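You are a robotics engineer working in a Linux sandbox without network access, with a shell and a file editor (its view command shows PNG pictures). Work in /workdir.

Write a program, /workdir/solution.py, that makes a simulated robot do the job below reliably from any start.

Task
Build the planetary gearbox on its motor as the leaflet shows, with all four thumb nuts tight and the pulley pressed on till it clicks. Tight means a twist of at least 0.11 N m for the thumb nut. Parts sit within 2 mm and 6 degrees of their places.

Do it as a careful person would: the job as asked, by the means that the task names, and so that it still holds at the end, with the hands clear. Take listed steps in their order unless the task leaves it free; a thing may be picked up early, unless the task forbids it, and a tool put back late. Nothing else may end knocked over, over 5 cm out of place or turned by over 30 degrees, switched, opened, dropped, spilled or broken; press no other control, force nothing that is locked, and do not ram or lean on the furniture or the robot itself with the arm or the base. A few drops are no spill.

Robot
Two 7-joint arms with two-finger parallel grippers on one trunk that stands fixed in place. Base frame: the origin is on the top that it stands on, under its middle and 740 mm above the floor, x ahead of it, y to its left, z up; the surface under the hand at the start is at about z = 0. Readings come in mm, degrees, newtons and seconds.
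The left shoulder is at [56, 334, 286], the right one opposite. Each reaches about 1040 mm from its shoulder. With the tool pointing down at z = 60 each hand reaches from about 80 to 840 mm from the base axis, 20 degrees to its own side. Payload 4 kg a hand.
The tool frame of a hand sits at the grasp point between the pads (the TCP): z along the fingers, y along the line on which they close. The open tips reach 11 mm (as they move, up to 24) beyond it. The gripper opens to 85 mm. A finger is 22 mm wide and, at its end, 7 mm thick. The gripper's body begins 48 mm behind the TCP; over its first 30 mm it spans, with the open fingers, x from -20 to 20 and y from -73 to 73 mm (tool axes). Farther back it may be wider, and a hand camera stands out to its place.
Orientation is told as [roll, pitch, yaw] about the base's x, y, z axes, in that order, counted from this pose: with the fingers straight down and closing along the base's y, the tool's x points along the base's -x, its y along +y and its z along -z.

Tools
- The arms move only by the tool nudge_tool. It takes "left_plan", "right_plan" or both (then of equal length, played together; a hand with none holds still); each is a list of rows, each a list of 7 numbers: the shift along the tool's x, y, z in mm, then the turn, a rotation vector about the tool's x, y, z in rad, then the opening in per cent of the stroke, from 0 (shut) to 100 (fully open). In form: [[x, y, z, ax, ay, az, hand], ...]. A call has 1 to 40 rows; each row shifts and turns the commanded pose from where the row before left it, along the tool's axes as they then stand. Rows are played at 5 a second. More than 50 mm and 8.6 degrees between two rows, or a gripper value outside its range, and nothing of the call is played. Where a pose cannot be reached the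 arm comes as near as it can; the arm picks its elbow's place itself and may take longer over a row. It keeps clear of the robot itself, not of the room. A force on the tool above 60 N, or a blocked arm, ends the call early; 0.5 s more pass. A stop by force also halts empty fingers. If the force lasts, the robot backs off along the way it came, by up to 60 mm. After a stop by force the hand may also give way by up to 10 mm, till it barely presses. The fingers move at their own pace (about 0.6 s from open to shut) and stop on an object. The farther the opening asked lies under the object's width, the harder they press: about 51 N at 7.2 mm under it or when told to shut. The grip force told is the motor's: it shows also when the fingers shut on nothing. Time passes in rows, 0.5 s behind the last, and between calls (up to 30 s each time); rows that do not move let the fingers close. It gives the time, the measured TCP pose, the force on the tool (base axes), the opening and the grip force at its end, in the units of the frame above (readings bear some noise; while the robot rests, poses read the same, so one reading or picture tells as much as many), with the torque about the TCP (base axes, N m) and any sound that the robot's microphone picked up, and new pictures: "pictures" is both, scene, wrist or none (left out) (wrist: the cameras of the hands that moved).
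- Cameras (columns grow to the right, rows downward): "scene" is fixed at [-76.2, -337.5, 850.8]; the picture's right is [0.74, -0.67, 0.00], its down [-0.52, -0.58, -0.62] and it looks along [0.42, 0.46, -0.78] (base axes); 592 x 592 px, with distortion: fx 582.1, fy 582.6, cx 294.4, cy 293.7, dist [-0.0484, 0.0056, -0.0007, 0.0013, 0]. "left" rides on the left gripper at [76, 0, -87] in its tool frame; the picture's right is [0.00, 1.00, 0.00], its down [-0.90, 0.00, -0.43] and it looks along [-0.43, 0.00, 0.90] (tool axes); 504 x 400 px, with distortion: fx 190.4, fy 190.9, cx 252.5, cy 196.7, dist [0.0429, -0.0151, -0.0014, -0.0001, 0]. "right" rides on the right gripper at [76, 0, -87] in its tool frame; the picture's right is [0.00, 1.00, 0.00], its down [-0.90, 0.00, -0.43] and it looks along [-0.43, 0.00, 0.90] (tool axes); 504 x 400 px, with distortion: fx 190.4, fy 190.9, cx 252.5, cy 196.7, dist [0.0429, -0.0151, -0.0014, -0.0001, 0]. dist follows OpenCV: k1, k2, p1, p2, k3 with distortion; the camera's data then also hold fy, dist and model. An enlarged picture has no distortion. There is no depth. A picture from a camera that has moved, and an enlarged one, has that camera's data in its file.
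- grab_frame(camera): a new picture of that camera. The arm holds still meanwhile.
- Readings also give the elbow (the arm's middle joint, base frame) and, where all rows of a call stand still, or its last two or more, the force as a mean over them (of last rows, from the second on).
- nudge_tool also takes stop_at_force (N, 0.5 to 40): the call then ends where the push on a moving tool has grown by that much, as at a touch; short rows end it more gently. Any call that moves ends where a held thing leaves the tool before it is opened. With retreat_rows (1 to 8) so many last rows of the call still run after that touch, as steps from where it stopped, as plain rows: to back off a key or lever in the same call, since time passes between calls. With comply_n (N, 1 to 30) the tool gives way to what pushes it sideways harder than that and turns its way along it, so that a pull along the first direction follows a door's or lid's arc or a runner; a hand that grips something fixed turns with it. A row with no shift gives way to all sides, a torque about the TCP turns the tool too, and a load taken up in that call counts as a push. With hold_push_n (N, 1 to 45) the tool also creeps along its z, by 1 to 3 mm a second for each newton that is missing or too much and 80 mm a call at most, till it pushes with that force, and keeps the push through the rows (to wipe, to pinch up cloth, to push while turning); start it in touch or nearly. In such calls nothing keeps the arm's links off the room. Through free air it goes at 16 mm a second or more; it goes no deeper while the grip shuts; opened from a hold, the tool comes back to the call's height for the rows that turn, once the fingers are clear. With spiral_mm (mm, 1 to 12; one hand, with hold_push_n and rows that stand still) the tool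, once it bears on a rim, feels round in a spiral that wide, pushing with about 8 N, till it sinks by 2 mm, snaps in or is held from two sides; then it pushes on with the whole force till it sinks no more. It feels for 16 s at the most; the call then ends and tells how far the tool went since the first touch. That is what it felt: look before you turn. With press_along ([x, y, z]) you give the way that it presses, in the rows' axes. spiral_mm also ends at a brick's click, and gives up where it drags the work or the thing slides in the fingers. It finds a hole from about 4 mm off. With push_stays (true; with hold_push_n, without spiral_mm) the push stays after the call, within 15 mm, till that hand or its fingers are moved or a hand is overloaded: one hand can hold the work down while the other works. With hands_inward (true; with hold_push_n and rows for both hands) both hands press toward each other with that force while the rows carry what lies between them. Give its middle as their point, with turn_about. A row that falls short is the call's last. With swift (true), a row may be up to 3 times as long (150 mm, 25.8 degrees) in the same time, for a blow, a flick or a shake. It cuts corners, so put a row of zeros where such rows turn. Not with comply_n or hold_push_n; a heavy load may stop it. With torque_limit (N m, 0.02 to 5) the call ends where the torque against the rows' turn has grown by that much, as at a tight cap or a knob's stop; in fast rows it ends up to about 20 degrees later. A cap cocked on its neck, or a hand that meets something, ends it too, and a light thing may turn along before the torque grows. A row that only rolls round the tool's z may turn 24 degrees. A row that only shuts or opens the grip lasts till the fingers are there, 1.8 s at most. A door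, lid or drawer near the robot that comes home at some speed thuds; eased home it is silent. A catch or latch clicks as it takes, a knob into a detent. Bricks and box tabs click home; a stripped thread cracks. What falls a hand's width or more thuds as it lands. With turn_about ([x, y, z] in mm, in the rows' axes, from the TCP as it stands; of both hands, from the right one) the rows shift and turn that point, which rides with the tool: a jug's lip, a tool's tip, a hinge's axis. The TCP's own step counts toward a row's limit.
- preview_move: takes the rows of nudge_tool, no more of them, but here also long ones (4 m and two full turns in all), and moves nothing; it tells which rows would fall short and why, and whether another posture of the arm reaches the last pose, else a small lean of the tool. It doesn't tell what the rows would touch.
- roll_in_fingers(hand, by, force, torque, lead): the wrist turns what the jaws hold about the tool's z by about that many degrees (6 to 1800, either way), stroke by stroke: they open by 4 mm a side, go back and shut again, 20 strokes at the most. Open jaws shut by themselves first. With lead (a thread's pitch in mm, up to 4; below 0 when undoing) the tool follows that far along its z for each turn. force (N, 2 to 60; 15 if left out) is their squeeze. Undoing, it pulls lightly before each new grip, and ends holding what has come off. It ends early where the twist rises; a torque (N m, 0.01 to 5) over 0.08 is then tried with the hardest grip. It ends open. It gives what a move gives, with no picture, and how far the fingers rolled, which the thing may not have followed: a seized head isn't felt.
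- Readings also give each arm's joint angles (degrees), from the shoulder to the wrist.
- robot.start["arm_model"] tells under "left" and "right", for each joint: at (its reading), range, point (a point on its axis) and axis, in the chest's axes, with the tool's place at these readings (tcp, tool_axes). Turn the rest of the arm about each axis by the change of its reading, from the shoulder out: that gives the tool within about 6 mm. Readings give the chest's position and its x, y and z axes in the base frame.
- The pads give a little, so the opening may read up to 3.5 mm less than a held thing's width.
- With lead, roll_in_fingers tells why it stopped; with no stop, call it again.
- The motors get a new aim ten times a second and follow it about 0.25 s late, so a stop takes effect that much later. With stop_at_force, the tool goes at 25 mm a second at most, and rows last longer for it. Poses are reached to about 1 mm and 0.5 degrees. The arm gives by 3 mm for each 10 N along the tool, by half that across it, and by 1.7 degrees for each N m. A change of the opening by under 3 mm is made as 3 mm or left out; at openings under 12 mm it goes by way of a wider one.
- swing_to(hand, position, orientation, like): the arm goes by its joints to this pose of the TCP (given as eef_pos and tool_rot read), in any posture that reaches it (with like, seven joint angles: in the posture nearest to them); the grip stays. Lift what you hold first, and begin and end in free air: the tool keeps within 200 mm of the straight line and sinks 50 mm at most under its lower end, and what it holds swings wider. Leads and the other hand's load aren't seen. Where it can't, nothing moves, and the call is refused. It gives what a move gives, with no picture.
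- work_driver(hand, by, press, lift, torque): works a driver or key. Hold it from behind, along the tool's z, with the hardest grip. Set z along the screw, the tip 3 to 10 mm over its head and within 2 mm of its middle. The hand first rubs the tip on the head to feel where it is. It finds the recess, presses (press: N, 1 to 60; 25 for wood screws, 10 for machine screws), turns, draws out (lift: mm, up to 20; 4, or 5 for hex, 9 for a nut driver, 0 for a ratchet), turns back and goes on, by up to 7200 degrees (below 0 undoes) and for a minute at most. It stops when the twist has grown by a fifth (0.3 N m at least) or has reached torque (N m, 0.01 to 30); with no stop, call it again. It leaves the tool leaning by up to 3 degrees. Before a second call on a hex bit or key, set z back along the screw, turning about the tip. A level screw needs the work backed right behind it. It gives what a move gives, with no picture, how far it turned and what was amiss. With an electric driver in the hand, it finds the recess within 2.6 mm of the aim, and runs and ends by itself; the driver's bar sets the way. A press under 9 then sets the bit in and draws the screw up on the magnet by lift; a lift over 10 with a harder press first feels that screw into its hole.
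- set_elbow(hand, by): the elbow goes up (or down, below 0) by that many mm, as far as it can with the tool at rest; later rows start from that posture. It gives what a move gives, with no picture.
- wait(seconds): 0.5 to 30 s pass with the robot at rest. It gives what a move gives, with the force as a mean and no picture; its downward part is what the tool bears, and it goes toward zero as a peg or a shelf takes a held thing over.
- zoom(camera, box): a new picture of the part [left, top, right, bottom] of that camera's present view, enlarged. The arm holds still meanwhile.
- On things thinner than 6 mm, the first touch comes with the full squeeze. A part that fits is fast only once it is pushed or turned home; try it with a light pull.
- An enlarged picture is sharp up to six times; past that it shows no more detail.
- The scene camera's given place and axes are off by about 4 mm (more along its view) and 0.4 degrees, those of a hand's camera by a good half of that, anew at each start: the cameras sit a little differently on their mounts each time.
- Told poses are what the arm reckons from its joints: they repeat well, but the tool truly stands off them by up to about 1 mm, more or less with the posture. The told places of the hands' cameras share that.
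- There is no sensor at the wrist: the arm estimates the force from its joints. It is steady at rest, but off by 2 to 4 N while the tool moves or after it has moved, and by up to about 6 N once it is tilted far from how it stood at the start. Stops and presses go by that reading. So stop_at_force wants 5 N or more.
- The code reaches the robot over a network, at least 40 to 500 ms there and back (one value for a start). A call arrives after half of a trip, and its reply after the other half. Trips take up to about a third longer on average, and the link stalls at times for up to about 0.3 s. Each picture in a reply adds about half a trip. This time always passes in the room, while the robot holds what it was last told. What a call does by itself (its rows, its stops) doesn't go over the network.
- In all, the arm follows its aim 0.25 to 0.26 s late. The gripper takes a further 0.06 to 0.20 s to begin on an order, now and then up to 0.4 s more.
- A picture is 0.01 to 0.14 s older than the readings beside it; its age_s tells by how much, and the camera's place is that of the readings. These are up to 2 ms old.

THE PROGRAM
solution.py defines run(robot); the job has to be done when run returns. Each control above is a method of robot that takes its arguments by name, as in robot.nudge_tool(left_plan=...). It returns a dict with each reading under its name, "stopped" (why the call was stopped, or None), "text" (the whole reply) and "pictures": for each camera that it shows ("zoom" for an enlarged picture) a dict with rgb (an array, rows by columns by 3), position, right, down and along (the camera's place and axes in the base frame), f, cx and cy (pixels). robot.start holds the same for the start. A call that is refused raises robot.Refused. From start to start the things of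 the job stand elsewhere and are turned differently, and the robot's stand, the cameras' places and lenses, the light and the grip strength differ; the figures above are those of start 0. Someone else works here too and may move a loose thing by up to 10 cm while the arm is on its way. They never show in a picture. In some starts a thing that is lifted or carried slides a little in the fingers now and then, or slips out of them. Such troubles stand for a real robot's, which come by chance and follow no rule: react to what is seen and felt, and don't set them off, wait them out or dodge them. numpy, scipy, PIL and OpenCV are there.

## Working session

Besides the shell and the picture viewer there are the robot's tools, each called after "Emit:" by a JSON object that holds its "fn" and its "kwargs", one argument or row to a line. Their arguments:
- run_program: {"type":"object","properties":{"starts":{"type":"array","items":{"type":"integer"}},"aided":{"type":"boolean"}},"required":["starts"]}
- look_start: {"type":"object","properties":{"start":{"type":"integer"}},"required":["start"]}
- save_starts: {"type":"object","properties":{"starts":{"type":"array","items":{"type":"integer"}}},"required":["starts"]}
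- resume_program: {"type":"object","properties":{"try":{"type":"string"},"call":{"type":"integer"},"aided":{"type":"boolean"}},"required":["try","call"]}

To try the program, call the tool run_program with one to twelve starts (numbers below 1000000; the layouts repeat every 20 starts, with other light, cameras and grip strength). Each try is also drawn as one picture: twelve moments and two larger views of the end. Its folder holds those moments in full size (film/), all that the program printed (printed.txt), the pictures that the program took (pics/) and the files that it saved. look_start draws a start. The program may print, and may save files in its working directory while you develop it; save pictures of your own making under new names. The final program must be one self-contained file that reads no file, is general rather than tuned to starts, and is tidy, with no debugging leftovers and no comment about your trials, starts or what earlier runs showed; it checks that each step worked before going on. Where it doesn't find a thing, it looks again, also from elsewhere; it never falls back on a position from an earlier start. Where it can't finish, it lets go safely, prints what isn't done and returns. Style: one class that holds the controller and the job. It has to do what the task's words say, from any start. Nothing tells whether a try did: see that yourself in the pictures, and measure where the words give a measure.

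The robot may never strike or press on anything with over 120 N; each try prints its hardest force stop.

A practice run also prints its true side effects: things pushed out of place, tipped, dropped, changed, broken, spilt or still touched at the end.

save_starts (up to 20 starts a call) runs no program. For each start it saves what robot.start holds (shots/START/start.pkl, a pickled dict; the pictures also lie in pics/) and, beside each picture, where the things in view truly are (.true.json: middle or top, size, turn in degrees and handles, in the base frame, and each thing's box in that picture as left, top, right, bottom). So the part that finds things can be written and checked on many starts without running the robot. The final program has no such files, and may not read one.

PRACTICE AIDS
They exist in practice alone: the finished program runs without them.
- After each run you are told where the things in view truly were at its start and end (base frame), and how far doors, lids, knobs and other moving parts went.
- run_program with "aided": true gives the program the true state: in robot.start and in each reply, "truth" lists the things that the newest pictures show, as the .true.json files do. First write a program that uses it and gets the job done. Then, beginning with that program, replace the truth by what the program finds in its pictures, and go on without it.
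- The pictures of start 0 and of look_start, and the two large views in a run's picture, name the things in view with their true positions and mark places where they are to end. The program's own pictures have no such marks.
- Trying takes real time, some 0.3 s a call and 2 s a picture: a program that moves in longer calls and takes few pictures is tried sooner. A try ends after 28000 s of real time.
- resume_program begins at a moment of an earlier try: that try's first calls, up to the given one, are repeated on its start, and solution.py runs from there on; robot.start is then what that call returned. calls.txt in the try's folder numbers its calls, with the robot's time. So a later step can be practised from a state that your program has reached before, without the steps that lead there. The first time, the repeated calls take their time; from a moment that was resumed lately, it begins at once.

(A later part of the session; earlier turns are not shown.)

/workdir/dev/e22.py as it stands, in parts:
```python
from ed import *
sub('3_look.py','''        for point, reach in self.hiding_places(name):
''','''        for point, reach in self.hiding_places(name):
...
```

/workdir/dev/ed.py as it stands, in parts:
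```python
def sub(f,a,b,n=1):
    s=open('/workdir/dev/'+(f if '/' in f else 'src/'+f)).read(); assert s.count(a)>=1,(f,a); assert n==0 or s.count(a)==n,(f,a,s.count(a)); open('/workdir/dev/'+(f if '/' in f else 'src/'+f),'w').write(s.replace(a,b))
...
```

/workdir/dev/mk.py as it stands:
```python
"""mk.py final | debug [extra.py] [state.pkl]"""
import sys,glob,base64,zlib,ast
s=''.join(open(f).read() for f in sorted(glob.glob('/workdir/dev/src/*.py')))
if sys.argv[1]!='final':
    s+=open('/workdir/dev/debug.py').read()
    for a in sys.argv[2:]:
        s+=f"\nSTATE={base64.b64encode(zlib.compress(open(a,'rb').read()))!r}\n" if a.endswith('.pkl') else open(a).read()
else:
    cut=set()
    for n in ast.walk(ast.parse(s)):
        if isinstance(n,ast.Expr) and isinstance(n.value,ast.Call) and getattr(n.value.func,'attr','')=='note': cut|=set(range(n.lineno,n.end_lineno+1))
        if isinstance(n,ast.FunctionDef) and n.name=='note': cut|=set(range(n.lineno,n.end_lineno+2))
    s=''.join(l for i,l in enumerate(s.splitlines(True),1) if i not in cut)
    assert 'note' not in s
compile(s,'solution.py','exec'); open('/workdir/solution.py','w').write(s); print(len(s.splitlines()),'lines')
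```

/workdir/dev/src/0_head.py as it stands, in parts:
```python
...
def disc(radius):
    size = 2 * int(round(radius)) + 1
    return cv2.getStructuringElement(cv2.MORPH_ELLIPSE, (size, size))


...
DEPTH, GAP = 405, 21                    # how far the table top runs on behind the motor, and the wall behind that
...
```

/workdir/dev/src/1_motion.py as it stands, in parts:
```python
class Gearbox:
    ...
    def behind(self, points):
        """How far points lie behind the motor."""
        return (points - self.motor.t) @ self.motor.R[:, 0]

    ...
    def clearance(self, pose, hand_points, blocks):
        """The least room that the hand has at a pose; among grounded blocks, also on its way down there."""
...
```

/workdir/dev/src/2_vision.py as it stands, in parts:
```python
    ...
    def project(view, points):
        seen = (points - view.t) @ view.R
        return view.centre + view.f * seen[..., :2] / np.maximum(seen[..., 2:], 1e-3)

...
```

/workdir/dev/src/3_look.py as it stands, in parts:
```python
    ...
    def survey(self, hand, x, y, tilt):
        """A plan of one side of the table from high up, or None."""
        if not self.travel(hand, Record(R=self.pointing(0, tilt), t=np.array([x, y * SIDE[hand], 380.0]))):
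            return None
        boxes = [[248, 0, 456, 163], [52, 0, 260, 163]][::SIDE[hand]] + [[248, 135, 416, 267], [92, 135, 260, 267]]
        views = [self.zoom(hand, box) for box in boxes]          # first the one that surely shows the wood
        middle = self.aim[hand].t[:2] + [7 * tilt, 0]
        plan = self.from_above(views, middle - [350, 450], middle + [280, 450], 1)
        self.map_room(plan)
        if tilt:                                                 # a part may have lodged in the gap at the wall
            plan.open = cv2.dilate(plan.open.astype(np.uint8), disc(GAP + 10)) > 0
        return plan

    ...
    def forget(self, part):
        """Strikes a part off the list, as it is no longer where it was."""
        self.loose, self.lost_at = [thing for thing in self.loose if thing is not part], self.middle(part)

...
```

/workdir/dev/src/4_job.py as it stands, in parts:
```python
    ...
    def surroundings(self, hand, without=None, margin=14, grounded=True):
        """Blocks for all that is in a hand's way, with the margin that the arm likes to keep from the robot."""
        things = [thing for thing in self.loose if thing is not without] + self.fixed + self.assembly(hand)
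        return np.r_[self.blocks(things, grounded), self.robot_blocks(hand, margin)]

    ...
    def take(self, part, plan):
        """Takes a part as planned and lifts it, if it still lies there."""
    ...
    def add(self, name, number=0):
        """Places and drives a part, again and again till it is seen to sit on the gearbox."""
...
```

```bash
cd /workdir/dev; cat src/4_job.py
```

```text
    # ------------------------------------------------------------------ planning grips

    def grip_pose(self, part, heading, tilt=0, offset=0):
        """The tool's pose that holds a part. A tilted hand takes it low, a fallen part by its waist."""
        R, (width, low), foot = self.pointing(heading, tilt), self.grip_size(part, tilt), part.t
        if not upright(part):
            waist = part.t + GRIPS[part.kind].waist * part.R[:, 2]
            foot = np.r_[waist[:2], self.outline(part)[:, 2].min()]
            room = waist[2] - foot[2] - low - self.sag(tilt)
            if room > 1.5:
                return Record(R=R, t=waist + R[:, 2] * (min(9, room / -R[2, 2]) - self.tip(width)))
        along = offset - 11 * np.clip(tilt / 35, -1, 1)
        low += (11 - abs(along)) * np.sin(np.radians(abs(tilt)))
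        return Record(R=R, t=foot + low * UP - R @ [along, 0, self.tip(width)])

    @staticmethod
    def grip_size(part, tilt):
        grip = GRIPS[part.kind]
        return (grip.width, grip.low) if upright(part) and (not tilt or part.kind == "plate") else (grip.bulk, 1.5)

    @staticmethod
    def sag(tilt):
        """How far a tilted finger's rounded corner hangs below the middle of its tip."""
        return 4 + polar(1, abs(tilt)) @ [-4, 7]

    @staticmethod
    def righting(axis):
        """The tool's tilt at which an axis, given in the tool's frame, points up."""
        return np.degrees(np.arctan2(axis[0], -axis[2]))

    def surroundings(self, hand, without=None, margin=14, grounded=True):
        """Blocks for all that is in a hand's way, with the margin that the arm likes to keep from the robot."""
        things = [thing for thing in self.loose if thing is not without] + self.fixed + self.assembly(hand)
        return np.r_[self.blocks(things, grounded), self.robot_blocks(hand, margin)]

    def seat_costs(self, hand, goal, offset):
        """The cost of letting go of a part at its goal, for the tool's headings in steps of 2.5 degrees."""
        goal, grip = self.onto(self.assembly(hand)[0], goal), GRIPS[goal.kind]
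        points, blocks = self.hand_points(grip.width + 3, grip.width), self.blocks(self.assembly(hand))
        if goal.kind in ("planet", "bearing", "nut"):
            goal = self.raised(goal, 5)
        return np.array([self.cost(hand, self.grip_pose(goal, yaw_of(goal.R) + 2.5 * i, 0, offset), points, blocks)
                         for i in range(144)])

    def plan_grip(self, part, goal, barred):
        """The best way to take a part: so that it can be seated directly, or else to move it or stand it up."""
        grip, period = GRIPS[part.kind], KINDS[part.kind].period or 2.5
        offsets = (-2, 2) if part.kind == "planet" else (0,)
        seats = {(hand, offset): self.seat_costs(hand, goal, offset) for hand in SIDE for offset in offsets}
        easiest = min(costs.min() for costs in seats.values())
        plans = []

        def consider(hand, tilt, offset, every, direct):
            blocks, width = self.surroundings(hand, part), self.grip_size(part, tilt)[0]
            points = self.hand_points(width + 10, width)
            for turned in np.arange(0, 360, every):
                if (hand, turned // 30, tilt) not in barred:
                    pose = self.grip_pose(part, yaw_of(part.R) + turned, tilt, offset)
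                    ways = np.rint((turned + np.arange(0, 360, period)) / 2.5).astype(int) % 144
                    wanted = self.righting(part.R[:, 2] @ pose.R)
                    extra = seats[hand, offset][ways].min() - easiest if direct \
                        else 5 + abs(tilt) / 14 + abs(wanted - np.clip(wanted, *TILTS)) / 6
                    tight = self.cost(hand, pose, points, blocks)
                    plans.append(Record(hand=hand, turned=turned, tilt=tilt, offset=offset, direct=direct,
                                        tight=tight, cost=tight + extra + (hand != self.working) / 2,
                                        pose=pose, points=points))

        for hand, offset in seats if upright(part) else ():
            consider(hand, 0, offset, grip.every, True)
        if not plans or part.t[2] < 20 and min(plan.cost for plan in plans) > 6.5:
            for hand in SIDE:
                for tilt in range(TILTS[0], TILTS[1], 7):
                    consider(hand, tilt, 0, max(grip.every, 15) if abs(part.R[2, 2]) > .94 else 180, False)
        return min(plans, key=lambda plan: plan.cost)

    def plan_rest(self, hand):
        """Poses of the tool, best first, that set the held part down where a straight hand can take it."""
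        name, blocks = self.held.kind, self.surroundings(hand)
        spots = np.array([(x, y, 0.0) for x in range(160, 490, 15) for y in range(-330, 331, 15)])
        room = np.minimum(self.distance(spots, blocks), self.room_at(spots))
        from_feet = np.hypot(spots[:, 0] - 60, abs(spots[:, 1]) - 330)
        from_trunk, from_hand = np.hypot(*spots.T[:2]), np.hypot(*(spots - self.aim[hand].t).T[:2])
        merit = np.minimum(room - KINDS[name].radius, 55) - np.maximum(0, 290 - from_feet) \
            - np.maximum(0, 210 - from_trunk) - from_hand / 25
        width, wanted = self.reply[hand + "_width"], self.righting(self.held.R[:, 2])
        points, plans = self.hand_points(width + 10, width), []
        for i in np.argsort(-merit)[:120:6]:
            for tilt in {np.clip(wanted, *TILTS), np.clip(wanted, TILTS[0] + 10, TILTS[1] - 10)}:
                for heading in range(0, 360, 15):
                    pose = self.carrying(self.resting(name, self.pointing(heading, tilt) @ self.held.R, spots[i]))
                    pose.t[2] = max(pose.t[2], 1 + self.sag(tilt) - self.tip(width) * pose.R[2, 2])
                    pose.cost = self.cost(hand, pose, points, blocks) + abs(wanted - tilt) / 6 - merit[i] / 10
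                    plans.append(pose)
        return [pose for pose in sorted(plans, key=lambda pose: pose.cost)[:30:6] if pose.cost < 60]

    def skin(self, part):
        """Points spread over a part's surface."""
        model = self.models[part.kind]
        cells = np.argwhere(model.solid & ~ndimage.binary_erosion(model.solid))
        return (cells[::1 + len(cells) // 5000, ::-1] / 2 + model.low) @ part.R.T + part.t

    def pinches(self, skin, R):
        """Ways to pinch a part with the tool's axes at R: the tool's pose, the width and how poor the hold is."""
        x, y, z = (skin @ R).T
        for along, depth in product(np.linspace(x.min(), x.max(), 7), (4, 7, 10, 15)):
            level = z[abs(x - along) < 11].min() + depth
            between, around = ((abs(x - along) < 11 + more) & (z < level + more) for more in (0, 2))
            low, high = y[between].min(), y[between].max()
            one, other = (np.c_[x, z][between & side].mean(0) for side in (y < low + 1, y > high - 1))
            width, wedge = high - low + 1, np.ptp(y[around]) - (high - low)
            if 5 < width < 72:
                pose = Record(R=R, t=R @ [along, (low + high) / 2, level - self.tip(width)])
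                yield pose, width, 3 * wedge + 12 * np.linalg.norm(one - other) / width \
                    + abs(along - x.mean()) / 8 + 12 / depth

    def plan_rescue(self, part, barred):
        """The best pinch of any kind on a part in a narrow place, or None; and the freest way to pull it out."""
        skin, plans, table = self.skin(part), [], [*part.t[:2], 999, 999, 999, -999, 0, 0]
        blocks = {hand: np.r_[self.surroundings(hand, part, 8, False), [table]] for hand in SIDE}
        for hand, heading, tilt in product(SIDE, range(0, 360, 15), (-35, -20, -10, 0, 10, 20, 35, 50)):
            R, key = self.pointing(heading, tilt), (hand, heading // 30, tilt, "rescue")
            if key not in barred and self.strain(hand, Record(R=R, t=part.t)) < np.inf:
                for pose, width, flaw in self.pinches(skin, R):
                    if flaw < 12:
                        points = self.hand_points(width + 7, width)
                        plans.append(Record(hand=hand, key=key, pose=pose, width=width, points=points[0],
                                            cost=flaw + self.cost(hand, pose, points, blocks[hand])))
        plan = min((plan for plan in plans if plan.cost < 2 * TIGHT), key=lambda plan: plan.cost, default=None)
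        if plan:
            load = np.r_[skin[::8], plan.points @ plan.pose.R.T + plan.pose.t]

            def friction(way):
                path = [way / 4, way / 2, way, way + 15 * UP, way + 30 * UP]
                return sum(np.maximum(0, 2 - self.distance(load + step, blocks[plan.hand])).sum() for step in path)

            on_pin = part.t[2] > 45 and abs(part.R[2, 2]) > .94          # it would jam in a slanting pull
            plan.way = min((turn("yz", [slope, heading]) @ UP * 30 for slope in ((0,) if on_pin else (0, 15, 35, 70))
                            for heading in range(0, 360, 30)), key=friction)
        return plan

    def carrying(self, pose):
        """The tool's pose that brings the held part to a pose."""
        R = pose.R @ self.held.R.T
        return Record(R=R, t=pose.t - R @ self.held.t)

    # ------------------------------------------------------------------ taking parts

    def choose(self, name):
        """The loose part of a kind to take next: one that lies on the gearbox, or else the likeliest."""
        if self.missing(name):
            self.hunt(name)
        parts = [thing for thing in self.loose if thing.kind == name]
        if not parts:
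            raise RuntimeError(f"no {name} is to be found")
        return max(parts, key=lambda part: (part.t[2] > 40, not upright(part), part.merit))

    def take(self, part, plan):
        """Takes a part as planned and lifts it, if it still lies there."""
        hand, height = plan.hand, np.ptp(self.outline(part)[:, 2])
        width = self.grip_size(part, plan.tilt)[0]
        guard = 15 if plan.tight > 4 or part.t[2] > 40 else None

        def pose():
            return self.grip_pose(part, yaw_of(part.R) + plan.turned, plan.tilt, plan.offset)

        if not self.travel(hand, pose()):
            return
        self.grip(hand, max(width + 10, 50))
        seen = self.check(hand, part, 12)
        if seen:
            self.grip(hand, width + 10)
            if not self.move(hand, self.raised(pose(), height + 14), stop_at_force=guard):
                return
            seen = self.check(hand, part, 4)
        self.forget(part)
        if not seen:
            return
        self.move(hand, self.raised(pose(), height + 4), stop_at_force=guard)
        arrived = self.move(hand, pose(), step=4, stop_at_force=10)
        self.note("take", part.kind, "off", (self.tool(hand).t - pose().t) @ pose().R)
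        if not arrived and self.tool(hand).t[2] - pose().t[2] > 2.5:
            return
        held = self.grip(hand, width - 7)
        self.note("grip", held, self.reply[hand + "_grip_force"])
        if not width - 4 < held < width + 2:
            self.grip(hand, width + 10)
            return
        self.held = self.within(self.tool(hand), part)
        self.held.t, self.held.width = self.held.t * [1, 0, 1], held
        self.move(hand, self.raised(self.aim[hand], 20), step=5)
        self.check_hold(hand)

    def rescue(self, part, plan):
        """Pulls a part out of a narrow place and puts it down in the open."""
        hand, pose = plan.hand, plan.pose
        before = Record(R=pose.R, t=pose.t - 80 * pose.R[:, 2])
        if not self.travel(hand, before):
            return
        self.grip(hand, plan.width + 7)
        self.forget(part)
        if self.move(hand, before, stop_at_force=12):
            self.move(hand, pose, step=4, stop_at_force=10)
        self.note("rescue off", (self.tool(hand).t - pose.t) @ pose.R)
        if np.linalg.norm(self.tool(hand).t - pose.t) < 4 and self.grip(hand, 0) > plan.width / 2:
            self.held = self.within(self.tool(hand), part)
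            self.held.width = plan.width / 2 + 2
            self.note("grip", self.reply[hand + "_width"])
            if self.move(hand, Record(R=pose.R, t=pose.t + plan.way), step=3, stop_at_force=25) \
                    and self.rise(hand, 150, step=5, stop_at_force=25):
                return self.set_down(hand)
        self.held = None
        self.grip(hand, plan.width + 7)
        self.move(hand, Record(R=pose.R, t=self.aim[hand].t - 80 * pose.R[:, 2]), step=5, stop_at_force=20)

    def set_down(self, hand):
        """Puts the held part on a free place of the table, as upright as can be."""
        pose = next((pose for pose in self.plan_rest(hand) if self.travel(hand, pose)), None)
        if pose is None:
            raise RuntimeError(f"there is no place to put the {self.held.kind} down")
        self.move(hand, self.raised(pose, 25))
        self.move(hand, self.raised(pose, -.5), step=2, stop_at_force=7)
        part, self.held = self.onto(self.tool(hand), self.held), None
        self.grip(hand, self.reply[hand + "_width"] + 12)
        self.move(hand, self.raised(self.aim[hand], 30), step=8)
        self.note("released", tilt_of(part.R), part.t)
        if tilt_of(part.R) < 4 and part.t[2] < 2.5:
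            self.loose.append(Record(kind=part.kind, R=turn("z", yaw_of(part.R)), t=part.t * [1, 1, 0], merit=1))
        else:
            self.forget(part)

    def fetch(self, goal):
        """Gets a part for a goal into a straight hand, and returns the plan by which it was taken."""
        barred, spot = set(), np.zeros(3)
        for _ in range(20):
            part = self.choose(goal.kind)
            if spot[2] > 50 > self.middle(part)[2]:
                raise InterruptedError("the gearbox may have been disturbed")
            if np.linalg.norm(self.middle(part) - spot) > 20:
                barred, spot = set(), self.middle(part)
            plan = self.plan_grip(part, goal, barred)
            self.note("plan", part.kind, part.t, tilt_of(part.R), plan.hand, plan.turned, plan.tilt, f"direct={plan.direct}", plan.tight, plan.cost)
            pinch = self.plan_rescue(part, barred) if plan.tight > TIGHT or len(barred) % 4 == 3 else None
            if pinch:
                self.note("sweep", pinch.key, pinch.pose.t - self.motor.t, pinch.width, pinch.cost, pinch.way)
                barred.add(pinch.key)
                self.rescue(part, pinch)
                continue
            blocks = self.surroundings(plan.hand, part, 0)
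            if plan.tight == np.inf or self.clearance(plan.pose, plan.points, blocks) < -4:
                break
            barred.add((plan.hand, plan.turned // 30, plan.tilt))
            self.take(part, plan)
            if self.held and plan.direct:
                return plan
            if self.held:
                self.set_down(plan.hand)
        raise RuntimeError(f"the {goal.kind} cannot be taken")

    # ------------------------------------------------------------------ seating parts

    def depth(self, hand):
        """How high the held part's underside is above the motor's."""
        return (self.onto(self.tool(hand), self.held).t - self.motor_for[hand].t)[2]

    def line_up(self, hand, place, height):
        """Brings the held part upright to a height over its place."""
        want = self.carrying(Record(R=place.R, t=np.r_[place.t[:2], self.motor_for[hand].t[2] + height]))
        self.move(hand, want, step=3, stop_at_force=15)
        self.note("   line", self.tool(hand).t - want.t, np.degrees(Rotation.from_matrix(self.tool(hand).R @ want.R.T).as_rotvec()))

    def bring(self, plan, goal):
        """Carries the held part over its goal; returns its place there, or None."""
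        hand, period = plan.hand, KINDS[goal.kind].period or 2.5
        place = self.onto(self.motor_for[hand], goal)
        turns = np.arange(0, 360, period)
        seats = self.seat_costs(hand, goal, plan.offset)
        place.R = turn("z", turns[seats[np.rint((plan.turned + turns) / 2.5).astype(int) % 144].argmin()]) @ place.R
        over = self.carrying(self.raised(place, FITS[goal.kind].entry + 9 - goal.t[2]))
        if not self.travel(hand, over):
            return None
        self.move(hand, self.raised(over, 30))
        self.move(hand, over, step=5, stop_at_force=12)
        self.check_hold(hand)
        return place

    def lower(self, hand, place, fit):
        """Feels the held part down over its place; tells whether it went on far enough."""
        height, axes = fit.entry + 1, self.aim[hand].R
        outward = np.copysign(1, (place.t - self.motor.t) @ axes[:, 0])
        for i, (x, y, spin) in enumerate(TRIES):
            trial = Record(R=turn("z", spin * fit.play) @ place.R, t=place.t + axes @ [x * outward, y, 0])
            self.line_up(hand, trial, height)
            self.move(hand, self.raised(self.aim[hand], fit.stop - 3 - height), step=2.5, stop_at_force=fit.push)
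            depth = self.depth(hand)
            self.note("   lower", (x, y, spin), depth, self.reply[hand + "_contact_force"], self.reply["stopped"] and "stopped")
            if depth < fit.enough or i > 1 and depth < fit.at_least:
                self.felt = depth < fit.seat + 1.2
                return True
            height = depth + 2.5
        return False

    def insert(self, hand, place):
        """Puts the held part on its place; tells whether it went on far enough to be let go."""
        motor = self.motor_for[hand]
        if place.kind == "planet":      # its teeth would catch on the sun gear's hub, so a gap passes that first
            bearing = np.degrees(np.arctan2(*(place.t - motor.t)[1::-1]))
            shy = Record(R=turn("z", wrap(bearing + 15 - yaw_of(place.R), 30)) @ place.R,
                         t=place.t + np.r_[polar(.4, bearing), 0])
            return self.lower(hand, shy, FITS["planet"]) and self.lower(hand, place, FITS["mesh"])
        if not self.lower(hand, place, FITS[place.kind]):
            return False
        if place.kind == "carrier":     # its bore would catch on the sun gear's teeth, so it is stirred past their top
            for i in range(16):
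                self.line_up(hand, Record(R=place.R, t=place.t + np.r_[polar(1.3, 150 * i), 0]), 66.2 - .14 * i)
            return self.lower(hand, place, FITS["round sun"])
        if place.kind == "plate":       # it turns the carrier back to where the leaflet has it
            askew = wrap(yaw_of(motor.R.T @ place.R), 120)
            self.move(hand, Record(R=turn("z", -askew) @ self.aim[hand].R, t=self.tool(hand).t + UP))
        return True

    def let_go(self, hand):
        """Opens the fingers a little, draws them off the gearbox and opens them wide."""
        held, self.held = self.held, None
        if held:
            self.grip(hand, held.width + (3.5 if held.kind == "planet" else 6))
        for _ in range(2):
            self.rise(hand, HOVER, step=5, stop_at_force=15)
        self.grip(hand, 70)

    def hover(self, goal):
        """Brings the empty hand that has the most room there over a goal, and returns it."""
        costs = {hand: self.seat_costs(hand, goal, 0) + (hand != self.working) / 2 for hand in SIDE}
        for hand in sorted(SIDE, key=lambda hand: costs[hand].min()):
            place = self.onto(self.motor_for[hand], goal)
            pose = Record(R=self.pointing(yaw_of(place.R) + 2.5 * costs[hand].argmin()), t=np.r_[place.t[:2], HOVER])
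            if costs[hand].min() < np.inf and self.travel(hand, pose) and self.move(hand, pose):
                return hand
        raise RuntimeError(f"no hand reaches the place of the {goal.kind}")

    def press(self, hand, part):
        """Pushes a part down with the finger tips; tells whether it was felt or heard to go home."""
        press = PRESSES[part.kind]
        self.grip(hand, press.opening)
        idle, reach = np.array(self.reply[hand + "_contact_force"]), KINDS[part.kind].height + self.tip(press.opening)
        self.move(hand, Record(R=self.aim[hand].R, t=part.t + (reach + 3) * UP), step=5, stop_at_force=10)
        spins = [k * press.wriggle for k in (1, -2, 1) if press.wriggle]
        for _ in range(20):
            force, tool, aim = self.reply[hand + "_contact_force"] - idle, self.tool(hand), self.aim[hand]
            down = tool.t[2] - reach - self.motor_for[hand].t[2] < FITS[part.kind].seat + 1.2
            firm = force[2] > press.firm
            self.note("   press", tool.t[2] - reach, force[2], self.reply.get("heard"), force[:2], (tool.t - part.t)[:2])
            if self.clicked or firm and (down or not spins):
                break
            aside = .8 * (part.t - tool.t + .15 * force)[:2]             # the arm bends sideways under the load
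            deeper = np.clip((press.firm + 4 - force[2]) / 3.3, .5, 8)
            spin = spins.pop() if firm else 0
            self.move(hand, Record(R=turn("z", spin) @ aim.R, t=aim.t + np.r_[aside, -deeper]), step=1)
        return self.clicked if part.kind == "pulley" else down

    def straddle(self, hand, nut, heading):
        """Sets the open fingers on either side of a nut on its stud."""
        pose = self.grip_pose(nut, heading)
        self.rise(hand, HOVER)
        self.swing(hand, self.raised(pose, HOVER - pose.t[2]))
        self.opening[hand] = GRIPS["nut"].width + 8
        self.move(hand, pose, step=5, stop_at_force=10)

    def roll(self, hand, by, force, torque):
        """Turns the nut between the fingers; returns by how much, and whether the torque was reached."""
        self.reply = self.robot.roll_in_fingers(hand=hand, by=by, force=force, torque=torque, lead=.8)
        self.aim[hand], self.opening[hand], self.held = self.tool(hand), self.reply[hand + "_width"], None
        self.note("   roll", self.reply["fingers rolled"], self.reply["strokes"], self.reply["stopped"], self.aim[hand].t, self.reply.get("heard"))
        return self.reply["fingers rolled"], "twist" in (self.reply["stopped"] or "")

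    def screw(self, hand, place):
        """Runs the nut between the fingers down its stud; tells whether it then stands firm against a hard grip."""
        heading, stops = yaw_of(self.aim[hand].R @ DOWN) + 180, 0
        if not any(self.roll(hand, 1800, 15, .13)[1] for _ in range(3)):
            return False
        for _ in range(6):
            self.straddle(hand, place, heading)
            rolled, tight = self.roll(hand, 90, 50, .18)
            stops += tight
            if tight and rolled < 5 or stops > 1:
                return True
        return False

    def drive(self, part, goal):
        """Presses or screws home a part that sits loosely on its shaft or pin."""
        hand = self.hover(goal)
        part = self.onto(self.motor_for[hand], part)
        if part.kind == "nut":
            self.straddle(hand, self.raised(self.onto(self.motor_for[hand], goal), max(0, part.t[2] - goal.t[2] - 1)),
                          yaw_of(self.aim[hand].R @ DOWN) + 180)
            self.felt = self.screw(hand, self.onto(self.motor_for[hand], goal))
        else:
            self.felt = self.press(hand, part)
        self.let_go(hand)

    def place(self, goal):
        """Fetches a part and puts it on the gearbox; one that will not go on is put down again."""
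        self.felt = self.clicked = False
        plan = self.fetch(goal)
        hand, place = plan.hand, self.bring(plan, goal)
        if not (place and self.insert(hand, place)):
            self.set_down(hand)
            raise InterruptedError("the part does not go on")
        if goal.kind == "nut":
            self.felt = self.screw(hand, place)
        self.let_go(hand)

    # ------------------------------------------------------------------ the job

    def gone(self, part, name):
        """Measures a built-in part from above; tells whether it is gone, with no part of a kind there to hide it."""
        if np.linalg.norm(self.aim[self.working].t - self.motor.t - HOVER * UP) > 30:
            self.hover(Record(kind="pulley", R=np.eye(3), t=FITS["pulley"].seat * UP))
        self.measure(part, spins=(0, -8, 8, -16, 16))
        return not (part.shows or self.missing(name) or self.strays())

    def goal(self, name, number):
        """Where a part belongs, in the motor's frame. The carrier may have turned, so it is measured for that."""
        at, yaw = STUDS[number] if name == "nut" else (0, 0), 0
        if name in ("planet", "plate"):
            carrier = self.built[1]
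            if self.gone(carrier, name):
                raise RuntimeError("the carrier has come off again")
            at, yaw = carrier.t[:2], yaw_of(carrier.R) + 120 * number
        if name == "planet":
            at, yaw = at + polar(15.75, yaw), yaw + ((self.tooth - yaw) * 33 + 180) / 12
        return Record(kind=name, R=turn("z", yaw), t=np.r_[at, FITS[name].seat])

    @staticmethod
    def started(part, goal):
        """Whether a part is on the shaft or pins of its goal, though perhaps not home."""
        return np.linalg.norm((part.t - goal.t)[:2]) < 3 and tilt_of(part.R) < 20 \
            and goal.t[2] - 3 < part.t[2] < FITS[part.kind].entry + .5

    def seated(self, part, goal):
        """Whether a part is seen at its goal. One that can be driven must also have been felt to go home."""
        slack = 3.5 if self.felt else 0 if part.kind in (*PRESSES, "nut") else 2
        return self.started(part, goal) and abs(part.t[2] - goal.t[2]) < slack and tilt_of(part.R) < 5 \
            and (part.kind not in ("carrier", "plate") or abs(wrap(yaw_of(part.R), 120)) < 4)

    def add(self, name, number=0):
        """Places and drives a part, again and again till it is seen to sit on the gearbox."""
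        patience = 5 if name in ("bearing", "pulley") else 2 if name in (*PRESSES, "nut") else 0
        goal, drives, self.felt, self.clicked = self.goal(name, number), 0, False, False
        for _ in range(14):
            part = self.choose(name)
            seen = self.within(self.assembly(self.working)[0], part)
            if self.seated(seen, goal):
                self.forget(part)
                self.built.append(Record(kind=name, R=turn("z", yaw_of(seen.R)), t=np.r_[seen.t[:2], goal.t[2]]))
                return
            with suppress(InterruptedError):
                if self.started(seen, goal) and drives < patience:
                    self.forget(part)
                    self.drive(seen, goal)
                    drives += 1
                else:
                    self.place(goal)
                    drives = 0
                goal = self.goal(name, number) if name == "planet" else goal
                seen = self.inspect(self.working, goal)
                self.note("inspect", name, seen.t - goal.t, tilt_of(seen.R), yaw_of(seen.R), seen.score, self.felt)
                part = self.onto(self.motor_for[self.working], seen)
                pressable = name in PRESSES and drives < patience and self.started(seen, goal)
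                if seen.score > .3 and (self.seated(seen, goal) or pressable):
                    self.loose.append(Record(**vars(part), merit=1))
                    continue
                self.lost_at = self.motor.t + 80 * UP
            if self.missing(name):
                self.hunt(name)
            if name == "cover" and self.gone(self.built[-1], name):
                self.lost_at = self.onto(self.motor, self.built.pop()).t
                self.add("plate")
            goal = self.goal(name, number)
        raise RuntimeError(f"the {name} does not go to its place")

    def build(self):
        self.take_stock()
        for hand in SIDE:
            self.calibrate(hand)
        for name, number in STEPS:
            self.add(name, number)
            if name == "ring":
                self.tooth = self.tooth_phase(self.built[-1])

    def withdraw(self):
        """Puts down what is still held, and parks the arm."""
        if self.held:
            with suppress(RuntimeError, InterruptedError):
                self.set_down(self.working)
        if self.held:
            with suppress(InterruptedError):
                self.move(self.working, self.raised(self.aim[self.working], -self.aim[self.working].t[2]),
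                          step=5, stop_at_force=7)
        if self.working:
            self.let_go(self.working)
            self.park(self.working)

    def run(self):
        try:
            self.build()
        except Exception as trouble:
            print(f"Stopped, as {trouble}. Not built in:", ", ".join(name for name, _ in STEPS[len(self.built):]))
        else:
            print("The gearbox is built: the nuts are tight and the pulley has clicked home.")
        self.withdraw()


def run(robot):
    Gearbox(robot).run()
```

```bash
cd /workdir/dev; grep -n "def " src/2_vision.py; sed -n '/def from_above/,$p' src/2_vision.py; cat ed.py
```

```text
5:    def make_model(bodies):
33:    def hides(self, thing, points, eye):
48:    def edges(self, view, thing, others=()):
68:    def project(view, points):
73:    def on_level(view, pixel, height):
78:    def make_view(rgb, R, t, f, centre):
85:    def match_edges(self, view, thing, others, reach):
108:    def solve(jacobian, offsets, weights, reach, so_far, sigma):
117:    def refine(self, views, thing, others=(), shift=5, rise=.3, lean=.01, spin=10, reaches=(6, 4, 3, 2, 2)):
132:    def matches(self, views, trials, others, reach, lifts, grain):
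161:    def search(self, views, trials, others=(), reach=10):
165:    def spun(thing):
171:    def locate(self, view, thing, others=(), reach=10, **freedom):
176:    def tumble(self, views, name, spot, others, reach, levels, step):
200:    def tones(rgb):
204:    def table_tone(self, rgb, wood):
216:    def from_above(self, views, low, high, scale):
245:    def silhouette(self, view, thing):
251:    def tinted(tones, name):
255:    def sample(self, view, picture, thing, radius, height):
261:    def uncovered(self, plan, things):
267:    def patches(self, plan, name, tinted):
276:    def fill(self, plan, thing, tinted):
282:    def candidates(self, plan, name, free):
297:    def detect(self, plan):
309:    def traces(self, plans, name, around):
    def from_above(self, views, low, high, scale):
        """Pictures taken from one place, redrawn as one plan of the table between two corners."""
        eye = views[0].t
        x, y = np.meshgrid(np.arange(low[0], high[0], scale), np.arange(high[1], low[1], -scale))
        rgb, tones, seen = np.zeros(x.shape + (3,), np.uint8), np.zeros(x.shape + (3,), np.float32), x != x
        for view in views:
            pixels = self.project(view, np.dstack([x, y, 0 * x])).astype(np.float32)
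            inside = ((pixels > 1) & (pixels < np.array(view.rgb.shape[1::-1]) - 2)).all(2)
            rgb[inside] = cv2.remap(view.rgb, pixels[..., 0], pixels[..., 1], cv2.INTER_LINEAR)[inside]
            tones[inside] = self.tones(rgb[inside]) - view.wood
            seen |= inside
        centre = (eye[0] - low[0]) / scale, (high[1] - eye[1]) / scale
        plan = self.make_view(rgb, np.diag([1.0, -1, -1]), eye, eye[2] / scale, centre)
        tones = cv2.GaussianBlur(tones, (0, 0), 1)

        table = seen & (abs(tones) < [.09, .14, .9]).all(2)
        sums = cv2.resize(np.dstack([tones * table[..., None], table]), None, fx=scale / 8, fy=scale / 8,
                          interpolation=cv2.INTER_AREA)
        sums = cv2.resize(cv2.GaussianBlur(sums, (0, 0), 3), x.shape[::-1])
        plan.tones = tones - sums[..., :3] / (sums[..., 3:] + .01)

        table = seen & (abs(plan.tones) < [.07, .1, .7]).all(2)
        pieces, _ = ndimage.label(cv2.morphologyEx(table.astype(np.uint8), cv2.MORPH_OPEN, disc(3 / scale)))
        table = (pieces > 0) & (np.bincount(pieces.ravel()) * scale ** 2 > 1500)[pieces]
        deep = ndimage.distance_transform_edt(~table) * scale > 48
        plan.open = seen & (ndimage.distance_transform_edt(~deep) * scale > 48 if deep.any() else True)
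        plan.scale, plan.fingers = scale, views[0].fingers
        return plan

    def silhouette(self, view, thing):
        pixels = np.rint(self.edges(view, thing)[1]).astype(np.int32)
        mask = np.zeros(view.rgb.shape[:2], np.uint8)
        return cv2.fillConvexPoly(mask, cv2.convexHull(pixels), 1) > 0 if len(pixels) > 2 else mask > 0

    @staticmethod
    def tinted(tones, name):
        boxes = np.array(KINDS[name].colours)
        return np.any([((tones > box[:, 0]) & (tones < box[:, 1])).all(-1) for box in boxes], 0)

    def sample(self, view, picture, thing, radius, height):
        """A picture's values on a circle round the thing's axis."""
        circle = np.c_[polar(radius, np.arange(0, 360, 15)), np.full(24, height)]
        pixels = self.project(view, circle @ thing.R.T + thing.t).astype(np.float32)
        return cv2.remap(picture, pixels[None, :, 0], pixels[None, :, 1], cv2.INTER_NEAREST)[0]

    def uncovered(self, plan, things):
        free = plan.open.copy()
        for thing in things:
            free &= cv2.dilate(self.silhouette(plan, thing).astype(np.uint8), disc(2 / plan.scale)) == 0
        return free

    def patches(self, plan, name, tinted):
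        """Places on the table where a part's colour gathers."""
        kind = KINDS[name]
        size = kind.radius / plan.scale
        share = cv2.GaussianBlur(tinted, (0, 0), .6 * size)
        peaks, count = ndimage.label((share == ndimage.maximum_filter(share, int(size))) & (share > .14))
        return [self.on_level(plan, (column, row), kind.rest + min(kind.height, 60) / 2) * [1, 1, 0]
                for row, column in ndimage.center_of_mass(peaks > 0, peaks, range(1, count + 1))]

    def fill(self, plan, thing, tinted):
        """How much of a thing's picture has its colour, and how much of a rim round that."""
        body = self.silhouette(plan, thing)
        inner, outer = (cv2.dilate(body.astype(np.uint8), disc(r / plan.scale)) > 0 for r in (2, 5))
        return [tinted[area].sum() / max(1, area.sum()) for area in (body, outer & ~inner)]

    def candidates(self, plan, name, free):
        """Upright fits of one kind of part to the patches of its colour, with a merit from shape and colour."""
        kind, found = KINDS[name], []
        tinted = (free & self.tinted(plan.tones, name)).astype(np.float32)
        for place in self.patches(plan, name, tinted):
            guess = Record(kind=name, R=np.eye(3), t=place + kind.rest * UP)
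            thing = self.locate(plan, guess, reach=.6 * kind.radius + 3)
            eye = np.subtract(*(np.median(self.sample(plan, plan.tones, thing, r, kind.face[1])[:, 2])
                                for r in (3, kind.face[0])))
            thing.merit = thing.score * self.sample(plan, tinted, thing, *kind.face).mean() \
                * (1 - self.fill(plan, thing, tinted)[1])
            if kind.eye[0] < eye < kind.eye[1] and thing.merit > kind.least:
                found.append(thing)
        return found

    def detect(self, plan):
        """The parts that stand upright in a plan of the table, large ones first."""
        found = []
        for names in (["cover", "carrier", "plate", "planet"], ["motor", "ring"], ["nut", "sun", "pulley", "bearing"]):
            free = self.uncovered(plan, plan.fingers + found)
            fits = [thing for name in names for thing in self.candidates(plan, name, free)]
            for thing in sorted(fits, key=lambda fit: -fit.merit):
                if free[self.silhouette(plan, thing)].mean() > .5:
                    free &= self.uncovered(plan, [thing])
                    found.append(thing)
        return found

    def traces(self, plans, name, around):
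        """The likeliest places in plans of the table for a part that may have fallen over."""
        motor, *built = self.assembly(self.working)
        known, fits = self.loose + built + [motor] * (name in LIKE_MOTOR), []
        for plan in plans:
            tinted = (self.uncovered(plan, plan.fingers + known) & self.tinted(plan.tones, name)).astype(np.float32)
            for place in self.patches(plan, name, tinted):
                if abs((place - around) @ motor.R[:, 1]) < RANGE:
                    fit = max(self.tumble([plan], name, place, (), .6 * KINDS[name].radius + 3, (0,), 45),
                              key=lambda fit: fit.support)
                    fit.merit = fit.score * np.subtract(*self.fill(plan, fit, tinted))
                    fits.append(fit)
        self.note("traces", [(self.middle(fit)[:2].round(), round(float(fit.merit), 2)) for fit in fits])
        return [self.middle(fit) for fit in sorted(fits, key=lambda fit: -fit.merit)[:4] if fit.merit > .05]
def sub(f,a,b,n=1):
    s=open('/workdir/dev/'+(f if '/' in f else 'src/'+f)).read(); assert s.count(a)>=1,(f,a); assert n==0 or s.count(a)==n,(f,a,s.count(a)); open('/workdir/dev/'+(f if '/' in f else 'src/'+f),'w').write(s.replace(a,b))
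def span(f,a,b,new):
    """replace from the start of a up to the start of b (None: the end)"""
    s=open('/workdir/dev/src/'+f).read(); i=s.index(a); j=s.index(b,i+1) if b else len(s); open('/workdir/dev/src/'+f,'w').write(s[:i]+new+s[j:])
```

```bash
cd /workdir/dev; cat > e23.py <<'EOF'
from ed import *
sub('2_vision.py',"""        rgb, tones, seen = np.zeros(x.shape + (3,), np.uint8), np.zeros(x.shape + (3,), np.float32), x != x
        for view in views:
            pixels = self.project(view, np.dstack([x, y, 0 * x])).astype(np.float32)
""","""        ground = np.dstack([x, y, 0 * x])
        rgb, tones, seen = np.zeros(ground.shape, np.uint8), np.zeros(ground.shape, np.float32), np.zeros(x.shape, bool)
        for view in views:
            pixels = self.project(view, ground).astype(np.float32)
""")
sub('2_vision.py',"plan.scale, plan.fingers = scale, views[0].fingers","plan.scale, plan.ground, plan.fingers = scale, ground, views[0].fingers")
sub('3_look.py',"""            plan.open = cv2.dilate(plan.open.astype(np.uint8), disc(GAP + 10)) > 0
""","""            nearby = cv2.dilate(plan.open.astype(np.uint8), disc(GAP + 10)) > 0
            plan.open |= nearby & (self.behind(plan.ground) > DEPTH - 15)
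""")
sub('4_job.py',"""            blocks = self.surroundings(plan.hand, part, 0)
            if plan.tight == np.inf or self.clearance(plan.pose, plan.points, blocks) < -4:
                break
            barred.add((plan.hand, plan.turned // 30, plan.tilt))
            self.take(part, plan)
""","""            barred.add((plan.hand, plan.turned // 30, plan.tilt))
            blocks = self.surroundings(plan.hand, part, 0)
            if plan.tight == np.inf or self.clearance(plan.pose, plan.points, blocks) < -4:
                self.forget(part)                                        # no room for a hand: look for it afresh
                continue
            self.take(part, plan)
""")
EOF
python e23.py && awk 'length>120' src/*.py; python mk.py debug x14.py; cat sum.sh; ls ../runs | tail -8
```

```text
        self.note("examine", name, point, "found", self.middle(part), tilt_of(part.R), yaw_of(part.R), part.score, part.merit, [view.n for view in views])
        self.note("hold", part.kind, "moved", (fit.t - part.t) @ tool.R, "tilt", tilt_of(fit.R), "spin", yaw_of(fit.R @ part.R.T), fit.score)
            self.note("plan", part.kind, part.t, tilt_of(part.R), plan.hand, plan.turned, plan.tilt, f"direct={plan.direct}", plan.tight, plan.cost)
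        self.note("   line", self.tool(hand).t - want.t, np.degrees(Rotation.from_matrix(self.tool(hand).R @ want.R.T).as_rotvec()))
            self.note("   lower", (x, y, spin), depth, self.reply[hand + "_contact_force"], self.reply["stopped"] and "stopped")
            self.note("   press", tool.t[2] - reach, force[2], self.reply.get("heard"), force[:2], (tool.t - part.t)[:2])
        self.note("   roll", self.reply["fingers rolled"], self.reply["strokes"], self.reply["stopped"], self.aim[hand].t, self.reply.get("heard"))
1760 lines
#!/bin/bash
# short summary of a run's logs
for d in /workdir/runs/$1_start*; do echo -n "${d##*start}: "; grep -v '^      #' $d/log.txt | awk '
/== state/{printf " %s", substr($4,1,4) "@" $3} /^   lower/{printf " %.0f%s", $5, ($NF=="stopped"?"s":"")}
/^inspect/{s=substr($0,index($0,"[")+1); gsub(/\]/," ",s); split(s,a," "); printf "(%.1f/%.2f)", a[3], a[6]}
/^plan/{printf ($0 ~ /direct=False/ ? "T" : "")} /^LOST/{printf " LOST"} /^   roll/{printf " r%d", $2} /^   press/{if(p!=NR-1)printf " P"; p=NR} /^examine/{printf " X"} /Error/{printf " %s", $0}
END{print ""}'; done
043_start31
044_start31
045_start11
045_start12
045_start16
045_start3
045_start6
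045_start8
```

```bash
cd /workdir/dev; python mk.py final; awk 'length>120' ../solution.py; python -m pyflakes ../solution.py 2>&1 | head; cp ../solution.py final_046.py; cp -r src src_046; grep -n "open(\|import" ../solution.py
```

```text
1614 lines
python3.13: No module named pyflakes
6:from contextlib import suppress
7:from itertools import product
8:from types import SimpleNamespace as Record
10:import cv2
11:import numpy as np
12:from scipy import ndimage
13:from scipy.spatial.transform import Rotation
```

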